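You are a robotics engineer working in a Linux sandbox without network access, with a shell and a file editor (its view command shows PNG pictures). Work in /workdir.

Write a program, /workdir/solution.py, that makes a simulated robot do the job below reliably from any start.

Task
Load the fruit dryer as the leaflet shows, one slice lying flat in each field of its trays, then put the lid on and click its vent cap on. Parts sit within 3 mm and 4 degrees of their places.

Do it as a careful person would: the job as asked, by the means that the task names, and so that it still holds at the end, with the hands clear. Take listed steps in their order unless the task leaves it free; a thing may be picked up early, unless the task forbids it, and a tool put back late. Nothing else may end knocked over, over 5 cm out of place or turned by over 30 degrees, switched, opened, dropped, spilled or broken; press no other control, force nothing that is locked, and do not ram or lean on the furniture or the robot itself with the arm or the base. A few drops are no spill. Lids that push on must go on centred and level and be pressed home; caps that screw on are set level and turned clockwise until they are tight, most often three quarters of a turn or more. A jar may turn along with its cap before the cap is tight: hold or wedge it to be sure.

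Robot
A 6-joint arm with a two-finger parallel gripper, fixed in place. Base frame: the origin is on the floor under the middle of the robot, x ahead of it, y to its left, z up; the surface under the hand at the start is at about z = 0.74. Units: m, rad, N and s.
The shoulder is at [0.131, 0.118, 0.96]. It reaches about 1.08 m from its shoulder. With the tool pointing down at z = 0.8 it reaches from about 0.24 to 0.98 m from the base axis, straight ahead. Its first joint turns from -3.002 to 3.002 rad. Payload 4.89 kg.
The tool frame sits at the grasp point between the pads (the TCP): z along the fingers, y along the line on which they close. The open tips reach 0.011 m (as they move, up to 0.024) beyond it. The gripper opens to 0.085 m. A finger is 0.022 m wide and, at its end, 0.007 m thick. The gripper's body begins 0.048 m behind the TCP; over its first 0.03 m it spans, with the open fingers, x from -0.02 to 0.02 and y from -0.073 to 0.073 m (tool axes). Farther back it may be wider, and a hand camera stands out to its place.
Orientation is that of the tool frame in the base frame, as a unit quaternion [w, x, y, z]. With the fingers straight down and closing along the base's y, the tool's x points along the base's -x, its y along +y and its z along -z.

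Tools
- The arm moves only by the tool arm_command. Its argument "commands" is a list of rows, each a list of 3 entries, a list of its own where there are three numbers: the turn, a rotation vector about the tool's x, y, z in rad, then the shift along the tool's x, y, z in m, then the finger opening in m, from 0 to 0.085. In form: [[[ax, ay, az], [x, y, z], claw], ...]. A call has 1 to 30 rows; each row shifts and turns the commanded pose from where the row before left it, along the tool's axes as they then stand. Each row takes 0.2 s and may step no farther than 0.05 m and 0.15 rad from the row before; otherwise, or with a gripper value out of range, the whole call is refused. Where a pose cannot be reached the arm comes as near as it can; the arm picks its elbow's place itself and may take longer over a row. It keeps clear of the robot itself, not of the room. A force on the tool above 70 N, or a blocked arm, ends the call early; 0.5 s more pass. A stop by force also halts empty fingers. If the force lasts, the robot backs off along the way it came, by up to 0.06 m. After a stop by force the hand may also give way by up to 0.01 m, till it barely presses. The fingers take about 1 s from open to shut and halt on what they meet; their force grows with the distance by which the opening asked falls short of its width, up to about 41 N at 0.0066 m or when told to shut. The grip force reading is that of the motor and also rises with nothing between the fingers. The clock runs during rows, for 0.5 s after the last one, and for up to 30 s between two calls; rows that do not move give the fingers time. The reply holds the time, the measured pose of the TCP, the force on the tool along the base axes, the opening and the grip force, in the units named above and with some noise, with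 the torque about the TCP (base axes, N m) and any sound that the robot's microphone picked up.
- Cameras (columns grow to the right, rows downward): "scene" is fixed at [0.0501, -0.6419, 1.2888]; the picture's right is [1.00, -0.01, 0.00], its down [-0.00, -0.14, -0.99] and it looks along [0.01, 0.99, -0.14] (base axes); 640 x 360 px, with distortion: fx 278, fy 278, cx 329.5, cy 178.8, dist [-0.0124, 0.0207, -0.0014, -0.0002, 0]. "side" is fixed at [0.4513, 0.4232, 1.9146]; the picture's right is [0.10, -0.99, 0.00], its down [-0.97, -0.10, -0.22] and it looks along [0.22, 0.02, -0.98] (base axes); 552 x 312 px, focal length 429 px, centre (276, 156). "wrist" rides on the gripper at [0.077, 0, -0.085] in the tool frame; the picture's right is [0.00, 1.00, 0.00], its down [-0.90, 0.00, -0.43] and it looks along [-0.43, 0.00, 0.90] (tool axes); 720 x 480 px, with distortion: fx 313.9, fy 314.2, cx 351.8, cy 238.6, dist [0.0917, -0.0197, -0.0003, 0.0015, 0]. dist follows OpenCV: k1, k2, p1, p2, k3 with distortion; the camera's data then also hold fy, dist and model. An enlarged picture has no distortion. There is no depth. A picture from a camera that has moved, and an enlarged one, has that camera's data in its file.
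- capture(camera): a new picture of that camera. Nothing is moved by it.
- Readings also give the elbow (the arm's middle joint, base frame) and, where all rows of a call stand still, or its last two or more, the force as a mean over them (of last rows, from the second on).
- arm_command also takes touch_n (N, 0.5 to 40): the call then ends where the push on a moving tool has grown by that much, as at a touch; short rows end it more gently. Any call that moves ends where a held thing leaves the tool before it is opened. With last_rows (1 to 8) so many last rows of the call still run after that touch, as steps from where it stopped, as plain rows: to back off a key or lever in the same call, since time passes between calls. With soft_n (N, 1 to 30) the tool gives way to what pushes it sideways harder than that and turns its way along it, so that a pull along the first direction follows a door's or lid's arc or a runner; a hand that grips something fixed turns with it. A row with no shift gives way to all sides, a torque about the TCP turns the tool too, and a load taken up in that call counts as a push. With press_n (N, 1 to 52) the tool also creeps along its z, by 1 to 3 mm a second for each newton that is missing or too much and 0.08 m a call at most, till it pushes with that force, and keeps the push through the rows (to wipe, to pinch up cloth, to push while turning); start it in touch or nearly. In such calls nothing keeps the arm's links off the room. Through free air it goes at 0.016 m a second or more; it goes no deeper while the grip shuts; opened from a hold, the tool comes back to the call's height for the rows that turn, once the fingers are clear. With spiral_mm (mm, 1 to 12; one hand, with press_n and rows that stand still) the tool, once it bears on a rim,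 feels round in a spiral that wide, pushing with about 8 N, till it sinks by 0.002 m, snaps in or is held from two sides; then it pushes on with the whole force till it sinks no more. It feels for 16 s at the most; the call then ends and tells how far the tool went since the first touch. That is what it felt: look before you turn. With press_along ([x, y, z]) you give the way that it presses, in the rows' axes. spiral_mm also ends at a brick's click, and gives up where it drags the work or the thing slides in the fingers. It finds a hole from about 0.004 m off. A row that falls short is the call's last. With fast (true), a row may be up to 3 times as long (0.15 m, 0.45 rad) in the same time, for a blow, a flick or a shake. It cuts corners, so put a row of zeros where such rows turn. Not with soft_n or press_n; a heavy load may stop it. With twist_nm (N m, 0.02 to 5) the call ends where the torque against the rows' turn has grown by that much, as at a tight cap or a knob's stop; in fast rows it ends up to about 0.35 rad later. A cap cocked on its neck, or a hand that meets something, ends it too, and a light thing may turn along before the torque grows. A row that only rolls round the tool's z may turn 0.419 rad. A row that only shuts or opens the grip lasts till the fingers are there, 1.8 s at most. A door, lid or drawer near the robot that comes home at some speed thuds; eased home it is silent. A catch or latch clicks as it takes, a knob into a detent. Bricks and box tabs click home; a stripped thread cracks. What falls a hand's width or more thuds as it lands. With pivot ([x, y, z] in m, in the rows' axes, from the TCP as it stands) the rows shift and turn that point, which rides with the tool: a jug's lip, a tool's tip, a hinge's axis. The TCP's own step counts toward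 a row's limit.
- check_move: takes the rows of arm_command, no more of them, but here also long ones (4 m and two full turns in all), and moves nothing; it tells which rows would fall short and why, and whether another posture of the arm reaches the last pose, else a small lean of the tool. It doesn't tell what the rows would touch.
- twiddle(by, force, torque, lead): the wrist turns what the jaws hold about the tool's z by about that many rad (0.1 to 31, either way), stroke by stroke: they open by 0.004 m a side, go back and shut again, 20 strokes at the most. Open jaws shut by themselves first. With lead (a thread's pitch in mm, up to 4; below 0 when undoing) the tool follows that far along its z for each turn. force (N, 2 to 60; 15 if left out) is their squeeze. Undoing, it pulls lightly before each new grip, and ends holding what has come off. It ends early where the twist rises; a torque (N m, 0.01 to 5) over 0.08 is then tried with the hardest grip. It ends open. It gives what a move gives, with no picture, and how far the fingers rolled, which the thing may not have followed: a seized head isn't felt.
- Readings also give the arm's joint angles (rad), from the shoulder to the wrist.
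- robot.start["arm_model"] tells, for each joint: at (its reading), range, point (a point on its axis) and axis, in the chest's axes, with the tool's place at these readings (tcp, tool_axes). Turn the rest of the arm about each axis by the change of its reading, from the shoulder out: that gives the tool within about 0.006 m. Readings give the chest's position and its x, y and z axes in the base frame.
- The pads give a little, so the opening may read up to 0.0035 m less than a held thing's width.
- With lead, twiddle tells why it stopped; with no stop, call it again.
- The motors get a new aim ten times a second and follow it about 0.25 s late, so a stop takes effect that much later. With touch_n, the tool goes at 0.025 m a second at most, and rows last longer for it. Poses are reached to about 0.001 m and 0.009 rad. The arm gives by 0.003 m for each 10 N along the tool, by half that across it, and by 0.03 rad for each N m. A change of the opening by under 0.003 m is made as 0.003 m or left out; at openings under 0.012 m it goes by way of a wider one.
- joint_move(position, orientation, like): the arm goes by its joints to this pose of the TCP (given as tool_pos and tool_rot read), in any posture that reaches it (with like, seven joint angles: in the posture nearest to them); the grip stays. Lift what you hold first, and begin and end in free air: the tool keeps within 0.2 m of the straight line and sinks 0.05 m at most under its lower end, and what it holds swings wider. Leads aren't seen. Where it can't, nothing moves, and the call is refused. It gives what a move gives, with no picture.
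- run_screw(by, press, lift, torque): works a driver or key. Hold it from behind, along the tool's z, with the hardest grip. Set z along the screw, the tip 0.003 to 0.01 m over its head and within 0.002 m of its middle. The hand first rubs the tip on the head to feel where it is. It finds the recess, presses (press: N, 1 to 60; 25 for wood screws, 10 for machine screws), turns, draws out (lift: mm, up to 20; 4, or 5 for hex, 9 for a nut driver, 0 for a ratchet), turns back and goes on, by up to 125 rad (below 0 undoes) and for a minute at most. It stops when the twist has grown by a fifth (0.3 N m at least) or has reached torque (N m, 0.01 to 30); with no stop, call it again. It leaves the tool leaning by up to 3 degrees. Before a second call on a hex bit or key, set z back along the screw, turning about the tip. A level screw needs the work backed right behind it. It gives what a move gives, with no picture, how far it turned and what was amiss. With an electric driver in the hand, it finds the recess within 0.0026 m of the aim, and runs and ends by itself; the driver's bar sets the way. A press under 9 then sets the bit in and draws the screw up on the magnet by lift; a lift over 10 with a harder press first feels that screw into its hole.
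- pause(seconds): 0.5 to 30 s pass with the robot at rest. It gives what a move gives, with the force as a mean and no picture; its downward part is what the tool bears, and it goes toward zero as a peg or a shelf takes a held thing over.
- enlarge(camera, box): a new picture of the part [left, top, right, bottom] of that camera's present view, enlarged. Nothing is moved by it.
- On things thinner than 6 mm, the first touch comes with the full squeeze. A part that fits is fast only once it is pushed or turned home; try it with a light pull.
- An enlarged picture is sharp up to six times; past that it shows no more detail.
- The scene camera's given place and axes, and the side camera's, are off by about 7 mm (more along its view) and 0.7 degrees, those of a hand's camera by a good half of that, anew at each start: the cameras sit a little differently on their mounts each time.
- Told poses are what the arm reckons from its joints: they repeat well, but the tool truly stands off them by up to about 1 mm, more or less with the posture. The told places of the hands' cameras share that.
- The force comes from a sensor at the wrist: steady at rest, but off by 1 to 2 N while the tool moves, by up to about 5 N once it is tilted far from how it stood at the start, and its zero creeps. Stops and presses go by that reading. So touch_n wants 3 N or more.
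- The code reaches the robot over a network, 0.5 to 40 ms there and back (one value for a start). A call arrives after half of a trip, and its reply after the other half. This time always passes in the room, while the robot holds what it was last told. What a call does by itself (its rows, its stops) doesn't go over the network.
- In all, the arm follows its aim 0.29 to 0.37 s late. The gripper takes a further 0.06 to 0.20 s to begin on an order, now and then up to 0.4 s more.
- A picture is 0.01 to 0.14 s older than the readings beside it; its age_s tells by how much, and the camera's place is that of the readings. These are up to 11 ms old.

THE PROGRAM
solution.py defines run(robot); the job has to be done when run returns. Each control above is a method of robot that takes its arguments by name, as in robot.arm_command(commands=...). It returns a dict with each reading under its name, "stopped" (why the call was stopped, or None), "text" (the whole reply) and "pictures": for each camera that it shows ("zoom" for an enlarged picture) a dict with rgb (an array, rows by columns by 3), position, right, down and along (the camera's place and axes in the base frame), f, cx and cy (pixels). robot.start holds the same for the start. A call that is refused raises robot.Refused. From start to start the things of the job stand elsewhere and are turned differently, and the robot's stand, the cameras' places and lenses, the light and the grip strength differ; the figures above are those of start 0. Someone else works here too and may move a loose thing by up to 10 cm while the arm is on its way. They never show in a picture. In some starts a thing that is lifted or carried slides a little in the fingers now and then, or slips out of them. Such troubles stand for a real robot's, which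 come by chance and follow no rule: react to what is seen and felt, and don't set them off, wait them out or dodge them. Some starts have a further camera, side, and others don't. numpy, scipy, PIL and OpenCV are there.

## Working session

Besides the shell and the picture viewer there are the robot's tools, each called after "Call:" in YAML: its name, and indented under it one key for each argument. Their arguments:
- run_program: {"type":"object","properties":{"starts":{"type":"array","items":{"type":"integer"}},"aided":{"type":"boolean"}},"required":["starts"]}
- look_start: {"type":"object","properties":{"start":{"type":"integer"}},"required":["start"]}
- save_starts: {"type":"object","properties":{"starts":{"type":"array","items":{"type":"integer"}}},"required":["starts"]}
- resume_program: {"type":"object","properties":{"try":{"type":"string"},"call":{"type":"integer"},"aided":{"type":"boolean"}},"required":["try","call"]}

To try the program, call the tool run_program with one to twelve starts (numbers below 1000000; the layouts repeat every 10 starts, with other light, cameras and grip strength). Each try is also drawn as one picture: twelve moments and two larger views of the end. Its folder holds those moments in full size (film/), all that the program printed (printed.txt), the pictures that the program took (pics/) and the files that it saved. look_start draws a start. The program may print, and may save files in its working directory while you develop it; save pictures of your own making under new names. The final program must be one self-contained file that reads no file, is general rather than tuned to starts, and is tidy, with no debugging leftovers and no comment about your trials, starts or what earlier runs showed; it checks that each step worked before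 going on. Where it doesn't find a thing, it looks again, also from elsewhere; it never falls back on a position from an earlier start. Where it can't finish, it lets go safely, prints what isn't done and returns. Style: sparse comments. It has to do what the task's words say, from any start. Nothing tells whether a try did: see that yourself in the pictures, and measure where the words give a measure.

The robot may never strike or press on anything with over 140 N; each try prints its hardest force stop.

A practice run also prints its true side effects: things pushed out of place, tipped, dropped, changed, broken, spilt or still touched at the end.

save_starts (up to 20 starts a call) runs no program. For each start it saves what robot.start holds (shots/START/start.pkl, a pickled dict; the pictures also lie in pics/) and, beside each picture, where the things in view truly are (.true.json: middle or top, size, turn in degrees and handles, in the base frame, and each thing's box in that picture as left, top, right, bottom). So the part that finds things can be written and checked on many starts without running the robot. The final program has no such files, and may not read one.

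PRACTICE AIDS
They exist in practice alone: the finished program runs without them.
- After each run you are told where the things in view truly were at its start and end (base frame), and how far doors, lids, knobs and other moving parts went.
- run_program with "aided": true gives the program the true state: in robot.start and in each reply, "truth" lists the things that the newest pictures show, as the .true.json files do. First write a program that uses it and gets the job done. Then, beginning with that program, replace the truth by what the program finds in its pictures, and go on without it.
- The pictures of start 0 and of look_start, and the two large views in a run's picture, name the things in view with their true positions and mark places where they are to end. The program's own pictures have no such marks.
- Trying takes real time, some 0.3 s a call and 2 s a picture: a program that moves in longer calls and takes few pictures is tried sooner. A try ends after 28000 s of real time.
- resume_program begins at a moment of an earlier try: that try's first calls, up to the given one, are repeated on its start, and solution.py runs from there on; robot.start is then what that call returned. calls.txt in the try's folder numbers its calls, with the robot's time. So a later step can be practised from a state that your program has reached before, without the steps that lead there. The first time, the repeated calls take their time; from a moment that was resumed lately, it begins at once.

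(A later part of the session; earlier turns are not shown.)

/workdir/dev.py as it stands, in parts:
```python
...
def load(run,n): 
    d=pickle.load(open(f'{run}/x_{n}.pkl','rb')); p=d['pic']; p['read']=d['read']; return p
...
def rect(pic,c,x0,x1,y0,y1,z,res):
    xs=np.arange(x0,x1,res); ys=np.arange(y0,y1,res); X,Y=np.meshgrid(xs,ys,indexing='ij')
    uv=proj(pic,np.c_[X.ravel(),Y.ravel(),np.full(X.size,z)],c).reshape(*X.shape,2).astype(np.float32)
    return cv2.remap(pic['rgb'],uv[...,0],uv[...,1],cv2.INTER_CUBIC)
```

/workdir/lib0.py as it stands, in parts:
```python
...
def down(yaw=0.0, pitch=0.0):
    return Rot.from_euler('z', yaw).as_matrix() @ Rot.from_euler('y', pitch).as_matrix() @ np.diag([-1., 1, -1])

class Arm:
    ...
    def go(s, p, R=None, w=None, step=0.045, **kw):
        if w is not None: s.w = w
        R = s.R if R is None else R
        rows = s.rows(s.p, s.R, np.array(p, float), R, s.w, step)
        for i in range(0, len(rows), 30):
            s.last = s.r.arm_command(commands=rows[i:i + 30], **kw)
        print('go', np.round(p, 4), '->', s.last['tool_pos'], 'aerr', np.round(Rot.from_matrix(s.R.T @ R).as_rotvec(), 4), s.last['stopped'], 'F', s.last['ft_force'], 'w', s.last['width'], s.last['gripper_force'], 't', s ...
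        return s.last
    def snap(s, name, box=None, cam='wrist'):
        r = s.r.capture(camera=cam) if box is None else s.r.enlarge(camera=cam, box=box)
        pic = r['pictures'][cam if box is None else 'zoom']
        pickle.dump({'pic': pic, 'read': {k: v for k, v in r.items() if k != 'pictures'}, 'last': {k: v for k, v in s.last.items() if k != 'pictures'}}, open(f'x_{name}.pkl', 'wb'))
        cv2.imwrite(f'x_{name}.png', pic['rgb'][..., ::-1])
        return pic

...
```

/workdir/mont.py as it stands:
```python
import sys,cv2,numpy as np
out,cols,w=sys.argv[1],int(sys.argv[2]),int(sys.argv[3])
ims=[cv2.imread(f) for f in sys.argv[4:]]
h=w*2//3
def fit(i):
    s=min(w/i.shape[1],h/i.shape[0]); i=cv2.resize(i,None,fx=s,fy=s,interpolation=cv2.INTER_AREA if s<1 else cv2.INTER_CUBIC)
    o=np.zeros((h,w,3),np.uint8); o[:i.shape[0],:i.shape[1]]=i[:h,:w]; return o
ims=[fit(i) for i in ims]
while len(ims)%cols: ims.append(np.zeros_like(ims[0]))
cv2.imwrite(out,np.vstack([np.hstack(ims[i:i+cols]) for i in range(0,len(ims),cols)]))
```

View /workdir/v/a.png

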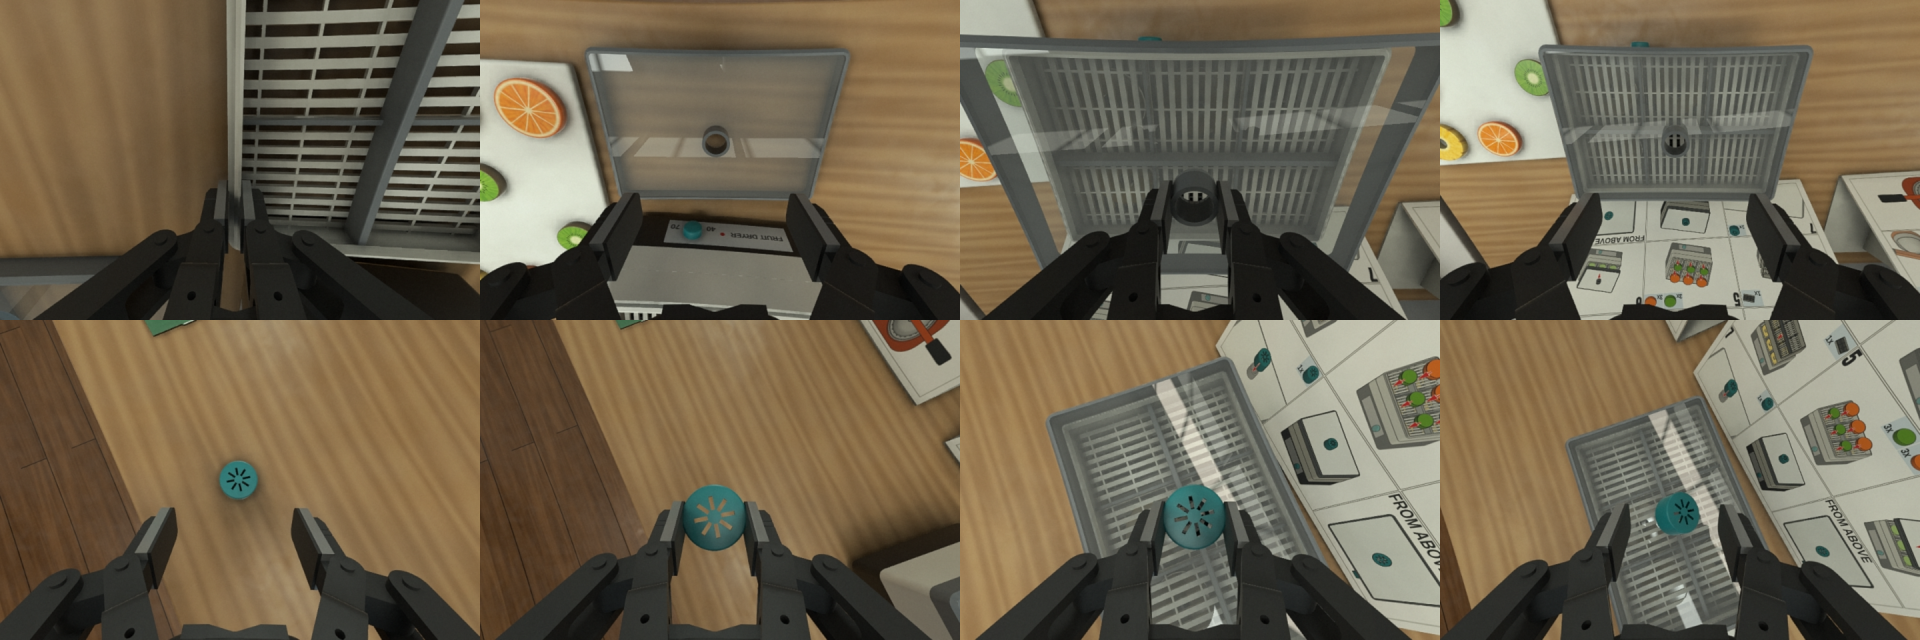

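```bash
cd /workdir; cat > /tmp/k.py <<'E'
import sys; sys.path.insert(0,'/workdir')
from dev import *
run='runs/007_start0'; c=np.load('c0.npy'); ims=[]
for n,z in (('l3',0.89),('k3',0.89),('k3',0.94),('k4',0.912),('k6',0.91),('k7',0.91)):
    p=load(run,n); im=rect(p,c,0.741,0.801,0.419,0.479,z,0.0002).copy()
    im=np.clip(im*1.5,0,255).astype(np.uint8)
    for r in (70,95): cv2.circle(im,(150,150),r,(255,0,0),1)
    ims.append(im)
cv2.imwrite('v/a.png',np.hstack(ims)[...,::-1])
E
python3 /tmp/k.py
```

```text
(no output)
```

View /workdir/v/a.png

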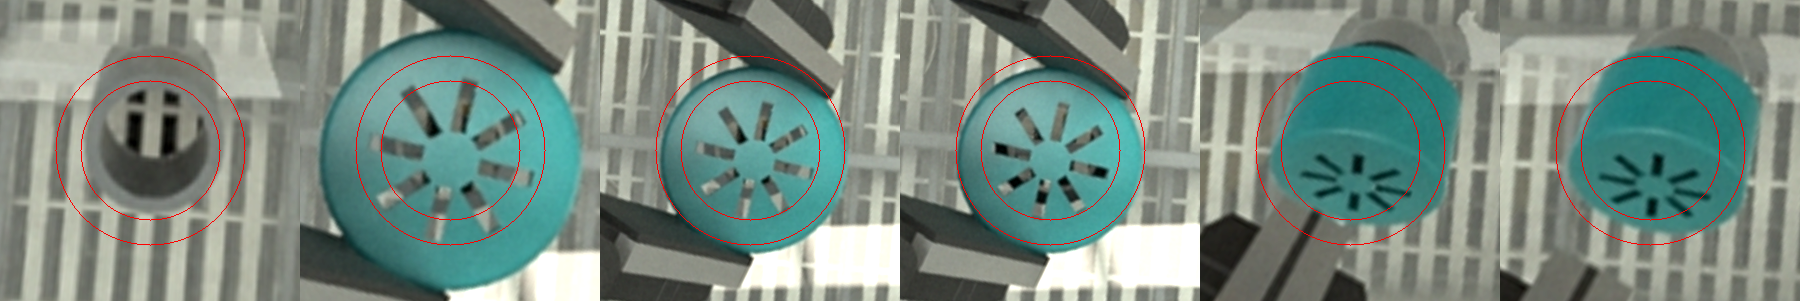

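```bash
cd /workdir; grep -n capture runs/007_start0/calls.txt | tail -7; cat lib0.py > solution.py; cat >> solution.py <<'E'

def run(robot):
    a = Arm(robot); a.w = 0
    def say(tag):
        extra = [l for l in a.last['text'].split('\n') if l.split(':')[0] not in ('time_s','tool_pos','tool_rot','ft_force','moment','width','gripper_force','joint angles','elbow','chest position','chest axes') and 'joints allow' not in l]
        print('##', tag, a.last['tool_pos'], a.last['ft_force'], a.last['width'], extra, [k for k in a.last][12:])
    R = a.R
    a.go(a.p + [-0.0027, 0, 0], R); a.snap('k3')
    a.go(a.p + [0, 0, -0.055], R, step=0.002, touch_n=3); say('touch')
    for i in range(16):
        a.last = robot.arm_command(commands=[[[0, 0, 0], list(a.R.T @ [0, 0, -0.0008]), 0], [[0, 0, 0], [0, 0, 0], 0], [[0, 0, 0], [0, 0, 0], 0]]); say('push')
        if a.last['ft_force'][2] > 32: break
    a.snap('k4')
    a.go(a.p + [0, 0, 0.001], R); say('relax'); a.go(a.p, R, 0.055); a.go(a.p + [0, 0, 0.06], R); a.snap('k5')
    a.go([0.75, 0.449, 0.99], down(0, -0.4), 0.085); a.snap('k6'); a.snap('k7', [270, 60, 450, 180])
E
```

```text
152:152 240.4 s capture
157:157 246.3 s capture
159:159 248.7 s capture
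163:163 258.4 s capture
166:166 261.2 s capture
168:168 264.4 s capture
179:179 286.8 s capture
```

Call:
resume_program:
  try: "runs/007_start0"
  call: 159

```text
start 0: the program ran to its end; ended at 282 s after 27 calls; force stops 0; side effects: none; picture: runs/008_start0/film.png
truly, at the start (base frame, m): fruit dryer base middle [0.765, 0.45, 0.771], turned -95.0 degrees; drying tray middle [0.564, 0.706, 0.756], turned -89.0 degrees; pineapple ring middle [0.793, 0.259, 0.757], turned -91.0 degrees; pineapple ring middle [0.708, 0.176, 0.757], turned -24.0 degrees; pineapple ring middle [0.54, 0.094, 0.757], turned 43.0 degrees; pineapple ring middle [0.792, 0.091, 0.757], turned 110.0 degrees; pineapple ring middle [0.625, 0.261, 0.757], turned 177.0 degrees; pineapple ring middle [0.54, 0.178, 0.757], turned -116.0 degrees; drying tray middle [0.763, 0.716, 0.756], turned -89.0 degrees; orange slice middle [0.708, 0.092, 0.757], turned -91.0 degrees; orange slice middle [0.541, 0.262, 0.757], turned -24.0 degrees; orange slice middle [0.792, 0.175, 0.757], turned 43.0 degrees; kiwi slice middle [0.709, 0.26, 0.757], turned 110.0 degrees; kiwi slice middle [0.624, 0.093, 0.757], turned 177.0 degrees; kiwi slice middle [0.624, 0.177, 0.757], turned -116.0 degrees; dryer lid middle [0.568, 0.44, 0.758], turned -90.0 degrees
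truly, at the end (base frame, m): fruit dryer base middle [0.766, 0.449, 0.771], turned -95.0 degrees; drying tray middle [0.771, 0.449, 0.814], turned -95.0 degrees; pineapple ring middle [0.727, 0.378, 0.812], turned -91.0 degrees; pineapple ring middle [0.732, 0.454, 0.812], turned -30.0 degrees; pineapple ring middle [0.54, 0.094, 0.757], turned 43.0 degrees; pineapple ring middle [0.792, 0.091, 0.757], turned 110.0 degrees; pineapple ring middle [0.804, 0.372, 0.812], turned 178.0 degrees; pineapple ring middle [0.54, 0.178, 0.757], turned -116.0 degrees; drying tray middle [0.565, 0.705, 0.756], turned -89.0 degrees; orange slice middle [0.708, 0.092, 0.757], turned -91.0 degrees; orange slice middle [0.541, 0.262, 0.757], turned -24.0 degrees; orange slice middle [0.792, 0.175, 0.757], turned 43.0 degrees; kiwi slice middle [0.709, 0.26, 0.757], turned 110.0 degrees; kiwi slice middle [0.624, 0.093, 0.757], turned 177.0 degrees; kiwi slice middle [0.624, 0.177, 0.757], turned -116.0 degrees; dryer lid middle [0.771, 0.45, 0.844], turned -95.0 degrees
, 'pictures']
## push [0.7655, 0.4408, 0.8826] [-0.7, -0.6, -0.4] 0.0376 ['mean force: [-0.69, -0.47, 1.42]'] ["joints allow a turn about the tool's z of", 'chest position', 'chest axes', 'pictures']
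## push [0.7655, 0.4407, 0.8818] [-1.0, -0.2, -1.0] 0.0376 ['mean force: [-0.87, -0.42, -0.44]'] ["joints allow a turn about the tool's z of", 'chest position', 'chest axes', 'pictures']
## push [0.7658, 0.4409, 0.8805] [-1.2, -0.3, -0.7] 0.0376 ['mean force: [-0.91, -0.2, -0.6]'] ["joints allow a turn about the tool's z of", 'chest position', 'chest axes', 'pictures']
## push [0.7658, 0.4405, 0.8796] [-0.5, -0.2, -0.7] 0.0376 ['mean force: [-0.95, -0.1, -0.56]'] ["joints allow a turn about the tool's z of", 'chest position', 'chest axes', 'pictures']
## push [0.7658, 0.4405, 0.8796] [-0.7, -0.2, -0.3] 0.0376 ['mean force: [-0.95, -0.1, -0.54]'] ["joints allow a turn about the tool's z of", 'chest position', 'chest axes', 'pictures']
## push [0.7657, 0.4406, 0.8787] [-1.0, 0.0, -0.4] 0.0376 ['mean force: [-0.93, 0.1, -0.31]'] ["joints allow a turn about the tool's z of", 'chest position', 'chest axes', 'pictures']
## push [0.7657, 0.4407, 0.8774] [-0.8, -0.1, -0.1] 0.0376 ['mean force: [-0.79, 0.0, -0.21]'] ["joints allow a turn about the tool's z of", 'chest position', 'chest axes', 'pictures']
## push [0.7656, 0.4406, 0.8766] [-0.7, 0.0, -0.1] 0.0376 ['mean force: [-0.75, 0.15, -0.18]'] ["joints allow a turn about the tool's z of", 'chest position', 'chest axes', 'pictures']
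## push [0.7655, 0.4407, 0.8754] [-1.0, 0.5, 0.0] 0.0376 ['mean force: [-0.85, 0.18, -0.17]'] ["joints allow a turn about the tool's z of", 'chest position', 'chest axes', 'pictures']
## push [0.7655, 0.4404, 0.8744] [-0.8, -0.2, -0.2] 0.0376 ['mean force: [-0.83, 0.22, -0.24]'] ["joints allow a turn about the tool's z of", 'chest position', 'chest axes', 'pictures']
go [0.7655 0.4404 0.8754] -> [0.7654, 0.4404, 0.8754] aerr [0.0016 0.001  0.0005] None F [-0.4, 0.1, -0.5] w 0.0376 40.8 t 275.2 []
## relax [0.7654, 0.4404, 0.8754] [-0.4, 0.1, -0.5] 0.0376 [] ['chest position', 'chest axes', 'pictures']
go [0.7654 0.4404 0.8754] -> [0.7655, 0.4404, 0.8755] aerr [0.0016 0.001  0.0005] None F [-0.7, 0.2, -0.1] w 0.0551 0.2 t 276.8 []
go [0.7655 0.4404 0.9355] -> [0.7663, 0.4407, 0.9356] aerr [-0.0038  0.004  -0.0041] None F [-0.6, 0.0, -0.3] w 0.0551 0.1 t 277.9 []
go [0.75  0.449 0.99 ] -> [0.75, 0.4491, 0.9907] aerr [-0.0008  0.0007 -0.0039] None F [-0.7, 0.2, 0.7] w 0.0851 0.1 t 281.9 []
```

```bash
cd /workdir; r=runs/008_start0; ls $r $r/film; head -c 1500 $r/printed.txt; python3 mont.py v/a.png 3 500 $r/x_k3.png $r/x_k4.png $r/x_k6.png; sed -n '122,140p' $r/calls.txt | tr '\n' ';'; echo; sed -n '122,140p' runs/007_start0/calls.txt | tr '\n' ';'
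```

```text
runs/008_start0:
calls.txt
film
film.png
pics
printed.txt
solution.py
x_k3.pkl
x_k3.png
x_k4.pkl
x_k4.png
x_k5.pkl
x_k5.png
x_k6.pkl
x_k6.png
x_k7.pkl
x_k7.png

runs/008_start0/film:
00_112s.png
01_118s.png
02_133s.png
03_143s.png
04_161s.png
05_171s.png
06_192s.png
07_203s.png
08_230s.png
09_243s.png
10_272s.png
11_282s.png
go [0.7654 0.4402 0.9432] -> [0.7649, 0.4404, 0.9434] aerr [ 0.0037  0.0017 -0.0006] None F [-0.8, 0.1, -0.8] w 0.0376 41.2 t 246.7 []
go [0.7649 0.4404 0.8884] -> [0.7657, 0.4408, 0.8887] aerr [-0.0048 -0.0072  0.0054] None F [-0.6, 0.0, -0.5] w 0.0376 40.9 t 253.1 []
## touch [0.7657, 0.4408, 0.8887] [-0.6, 0.0, -0.5] 0.0376 [] ['chest position', 'chest axes', 'pictures']
## push [0.7655, 0.441, 0.8874] [-0.4, -0.1, 0.0] 0.0376 ['mean force: [-0.65, -0.01, -0.43]'] ["joints allow a turn about the tool's z of", 'chest position', 'chest axes', 'pictures']
## push [0.7658, 0.441, 0.8869] [-0.7, 0.4, 0.0] 0.0376 ['mean force: [-0.69, 0.18, -0.28]'] ["joints allow a turn about the tool's z of", 'chest position', 'chest axes', 'pictures']
## push [0.7657, 0.4409, 0.886] [-0.6, 0.3, -0.1] 0.0376 ['mean force: [-0.7, 0.29, -0.36]'] ["joints allow a turn about the tool's z of", 'chest position', 'chest axes', 'pictures']
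## push [0.7658, 0.4407, 0.8854] [-1.1, 0.0, 0.5] 0.0376 ['mean force: [-0.77, 0.07, 0.53]'] ["joints allow a turn about the tool's z of", 'chest position', 'chest axes', 'pictures']
## push [0.7657, 0.4404, 0.885] [-0.8, -0.2, 1.7] 0.0376 ['mean force: [-0.76, -0.17, 1.46]'] ["joints allow a turn about the tool's z of", 'chest position', 'chest axes', 'pictures']
## push [0.7657, 0.4407, 0.885] [-0.7, -1.5, 2.8] 0.0376 ['mean force: [-0.84, -1.44, 2.19]'] ["joints allow a turn about the tool's z of", 'chest position', 'chest axes', 'pictures']
## push [0.7655, 0.44122 191.6 s arm_command;123 193.1 s pause;124 194.7 s arm_command;125 195.9 s arm_command;126 195.9 s capture;127 198.8 s arm_command;128 199.9 s arm_command;129 200.0 s capture;130 201.1 s arm_command;131 203.3 s arm_command;132 205.1 s arm_command;133 206.6 s pause;134 208.8 s arm_command;135 210.3 s pause;136 210.3 s capture;137 213.2 s arm_command;138 213.3 s capture;139 218.6 s arm_command;140 220.2 s pause;
122 194.6 s arm_command;123 196.1 s pause;124 197.7 s arm_command;125 198.9 s arm_command;126 198.9 s capture;127 201.8 s arm_command;128 202.9 s arm_command;129 203.0 s capture;130 204.1 s arm_command;131 206.8 s arm_command;132 208.5 s arm_command;133 210.0 s pause;134 212.1 s arm_command;135 213.6 s pause;136 213.7 s capture;137 216.8 s arm_command;138 216.8 s capture;139 222.0 s arm_command;140 223.5 s pause;
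```

View /workdir/v/a.png

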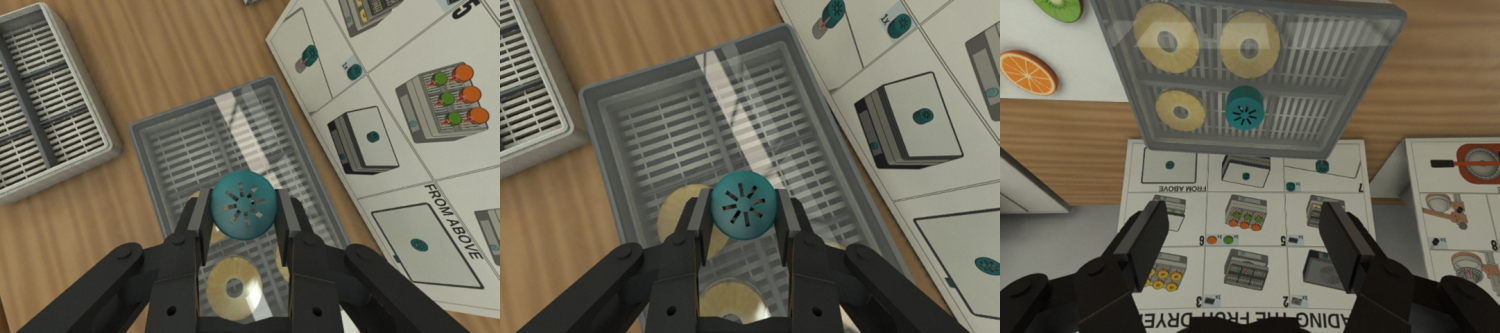

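```bash
cd /workdir; paste <(sed -n '104,122p' runs/007_start0/calls.txt) <(sed -n '104,122p' runs/008_start0/calls.txt); grep -E "^## push" runs/008_start0/printed.txt | cut -c1-100 | sed -n 4,9p; ls runs/008_start0/pics | head -30 | tr '\n' ' '
```

```text
104 155.6 s capture	104 155.6 s capture
105 161.2 s arm_command	105 161.2 s arm_command
106 162.8 s arm_command	106 162.8 s arm_command
107 164.3 s pause	107 164.3 s pause
108 164.3 s capture	108 164.3 s capture
109 167.9 s arm_command	109 167.9 s arm_command
110 169.4 s pause	110 169.4 s pause
111 171.0 s arm_command	111 171.0 s arm_command
112 172.1 s arm_command	112 172.1 s arm_command
113 175.2 s arm_command	113 175.2 s arm_command
114 178.4 s arm_command	114 178.4 s arm_command
115 178.4 s capture	115 178.4 s capture
116 179.5 s arm_command	116 179.5 s arm_command
117 181.1 s arm_command	117 181.1 s arm_command
118 182.7 s arm_command	118 182.7 s arm_command
119 184.2 s pause	119 184.2 s pause
120 186.1 s arm_command	120 185.8 s arm_command
121 188.4 s arm_command	121 188.1 s arm_command
122 194.6 s arm_command	122 191.6 s arm_command
## push [0.7658, 0.4407, 0.8854] [-1.1, 0.0, 0.5] 0.0376 ['mean force: [-0.77, 0.07, 0.53]'] ["joint
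## push [0.7657, 0.4404, 0.885] [-0.8, -0.2, 1.7] 0.0376 ['mean force: [-0.76, -0.17, 1.46]'] ["join
## push [0.7657, 0.4407, 0.885] [-0.7, -1.5, 2.8] 0.0376 ['mean force: [-0.84, -1.44, 2.19]'] ["join
## push [0.7655, 0.4408, 0.8826] [-0.7, -0.6, -0.4] 0.0376 ['mean force: [-0.69, -0.47, 1.42]'] ["jo
## push [0.7655, 0.4407, 0.8818] [-1.0, -0.2, -1.0] 0.0376 ['mean force: [-0.87, -0.42, -0.44]'] ["j
## push [0.7658, 0.4409, 0.8805] [-1.2, -0.3, -0.7] 0.0376 ['mean force: [-0.91, -0.2, -0.6]'] ["joi
193_wrist.json 193_wrist.png 195_wrist.json 195_wrist.png 215_wrist.json 215_wrist.png 219_wrist.json 219_wrist.png 221_wrist.json 221_wrist.png 222_zoom.json 222_zoom.png 
```

```bash
cd /workdir; cat lib0.py > solution.py; cat >> solution.py <<'E'

def run(robot):
    a = Arm(robot)
    a.go([0.6, 0.3, 1.05], down())
    for k, (y, z) in enumerate(((0.43, 1.0), (0.30, 1.06))):
        a.go([0.84, y, z], down(0, -0.55)); a.last = robot.pause(seconds=1)
        a.snap(f'l{k}')
        for j, t in enumerate((150, 190, 230)):
            a.snap(f'l{k}_{j}', [270, t, 450, t + 120])
    a.go([0.6, 0.3, 1.05], down())
E
```

```text
(no output)
```

Call:
run_program:
  starts: [0]

```text
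start 0: the program ran to its end; ended at 12 s after 14 calls; force stops 0; side effects: none; picture: runs/009_start0/film.png
truly, at the start (base frame, m): fruit dryer base middle [0.765, 0.45, 0.771], turned -95.0 degrees; drying tray middle [0.564, 0.706, 0.756], turned -89.0 degrees; pineapple ring middle [0.793, 0.259, 0.757], turned -91.0 degrees; pineapple ring middle [0.708, 0.176, 0.757], turned -24.0 degrees; pineapple ring middle [0.54, 0.094, 0.757], turned 43.0 degrees; pineapple ring middle [0.792, 0.091, 0.757], turned 110.0 degrees; pineapple ring middle [0.625, 0.261, 0.757], turned 177.0 degrees; pineapple ring middle [0.54, 0.178, 0.757], turned -116.0 degrees; drying tray middle [0.763, 0.716, 0.756], turned -89.0 degrees; orange slice middle [0.708, 0.092, 0.757], turned -91.0 degrees; orange slice middle [0.541, 0.262, 0.757], turned -24.0 degrees; orange slice middle [0.792, 0.175, 0.757], turned 43.0 degrees; kiwi slice middle [0.709, 0.26, 0.757], turned 110.0 degrees; kiwi slice middle [0.624, 0.093, 0.757], turned 177.0 degrees; kiwi slice middle [0.624, 0.177, 0.757], turned -116.0 degrees; dryer lid middle [0.568, 0.44, 0.758], turned -90.0 degrees
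truly, at the end (base frame, m): fruit dryer base middle [0.765, 0.45, 0.771], turned -95.0 degrees; drying tray middle [0.564, 0.706, 0.756], turned -89.0 degrees; pineapple ring middle [0.793, 0.259, 0.757], turned -91.0 degrees; pineapple ring middle [0.708, 0.176, 0.757], turned -24.0 degrees; pineapple ring middle [0.54, 0.094, 0.757], turned 43.0 degrees; pineapple ring middle [0.792, 0.091, 0.757], turned 110.0 degrees; pineapple ring middle [0.625, 0.261, 0.757], turned 177.0 degrees; pineapple ring middle [0.54, 0.178, 0.757], turned -116.0 degrees; drying tray middle [0.763, 0.716, 0.756], turned -89.0 degrees; orange slice middle [0.708, 0.092, 0.757], turned -91.0 degrees; orange slice middle [0.541, 0.262, 0.757], turned -24.0 degrees; orange slice middle [0.792, 0.175, 0.757], turned 43.0 degrees; kiwi slice middle [0.709, 0.26, 0.757], turned 110.0 degrees; kiwi slice middle [0.624, 0.093, 0.757], turned 177.0 degrees; kiwi slice middle [0.624, 0.177, 0.757], turned -116.0 degrees; dryer lid middle [0.568, 0.44, 0.758], turned -90.0 degrees
go [0.6  0.3  1.05] -> [0.5995, 0.3004, 1.05] aerr [-0.004 -0.004  0.002] None F [-0.1, -0.6, -0.1] w 0.0851 0.0 t 2.8 []
go [0.84 0.43 1.  ] -> [0.8409, 0.4296, 1.0011] aerr [ 0.0033  0.0011 -0.003 ] None F [-1.7, 0.1, 0.5] w 0.0851 0.1 t 5.0 []
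go [0.84 0.3  1.06] -> [0.8397, 0.2994, 1.0602] aerr [0.0025 0.0011 0.0014] None F [-1.4, 1.2, 0.4] w 0.0851 0.1 t 8.3 []
go [0.6  0.3  1.05] -> [0.6001, 0.3006, 1.0502] aerr [ 0.     0.008 -0.002] None F [-0.3, -0.5, 0.3] w 0.0851 0.0 t 12.0 []
```

```bash
cd /workdir; r=$(ls -d runs/* | tail -1); python3 mont.py v/a.png 4 360 $r/x_l0.png $r/x_l0_?.png $r/x_l1.png $r/x_l1_?.png
```

```text
(no output)
```

View /workdir/v/a.png

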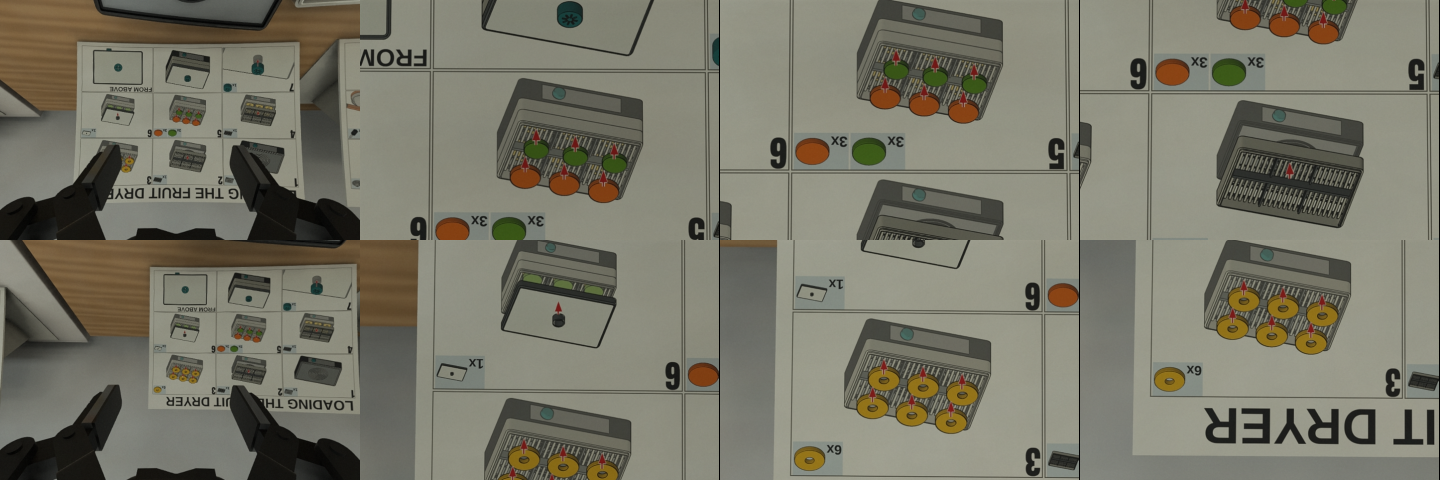

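```bash
cd /workdir; cat > /tmp/lf.py <<'E'
import sys; sys.path.insert(0,'/workdir')
from dev import *
im=cv2.imread('runs/009_start0/x_l1_1.png'); g=im.mean(2).astype(np.float32)
# panel frame corners (rough), refined by line fits
def line(p,q):
    p,q=np.array(p,float),np.array(q,float); d=(q-p)/np.linalg.norm(q-p); n=np.array([-d[1],d[0]]); pts=[]
    for t in np.linspace(0.3,0.8,30):
        c=p+t*(q-p); s=np.arange(-3,3.01,0.1); v=map_coordinates(g,[(c[1]+s*n[1]),(c[0]+s*n[0])],order=3); pts.append(c+n*s[v.argmin()])
    vx,vy,x,y=cv2.fitLine(np.array(pts,np.float32),cv2.DIST_HUBER,0,.01,.01).ravel(); return np.cross([x,y,1],[x+vx,y+vy,1])
c=[(146,146),(648,153),(648,478),(140,471)]
L=[line(c[i],c[(i+1)%4]) for i in range(4)]
C=np.array([(lambda v:v[:2]/v[2])(np.cross(L[i-1],L[i])) for i in range(4)],np.float32); print(C)
H=cv2.getPerspectiveTransform(C,np.float32([[1500,960],[0,960],[0,0],[1500,0]]))
r=cv2.warpPerspective(im,H,(1500,960),flags=cv2.INTER_CUBIC)
cv2.imwrite('v/a.png',cv2.resize(np.clip(r*1.6,0,255).astype(np.uint8)[200:950,250:1250],None,fx=.8,fy=.8))
h=cv2.cvtColor(r,cv2.COLOR_BGR2HSV); m=((abs(h[...,0].astype(int)-22)<7)&(h[...,1]>150)).astype(np.uint8)
rr=r.astype(float); top=m&(cv2.GaussianBlur(rr[...,2],(0,0),1)>np.percentile(rr[...,2][m>0],50)*0.9)
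n,l,st,ce=cv2.connectedComponentsWithStats(top.astype(np.uint8))
for s,c in zip(st,ce):
    if 2000<s[4]<50000: print(s,c, s[0]+s[2]/2)
gg=r.mean(2)
for y in (520,560,600,640,680):
    row=gg[y,200:1300]; d=np.where(row<np.median(gg[y,100:200])*0.72)[0]+200; print(y,d.min(),d.max())
E
python3 /tmp/lf.py
```

```text
[[146.1471  143.61577]
 [646.4122  149.6771 ]
 [646.9705  476.3897 ]
 [141.32045 472.7324 ]]
[ 1304    33   170   111 12789] [1388.8306357    88.55117679] 1389.0
[  458   257   180   114 13319] [547.61866506 313.07966064] 548.0
[  694   298   179   115 13250] [783.20301887 354.42490566] 783.5
[  929   339   178   114 13196] [1017.7418157   395.59737799] 1018.0
[  392   420   179   115 13296] [481.11409446 476.45427196] 481.5
[  627   461   179   115 13200] [716.21886364 517.75166667] 716.5
[  862   503   179   114 13161] [951.36919687 558.90525036] 951.5
520 340 1188
560 324 1188
600 309 1188
640 309 1173
680 309 1156
```

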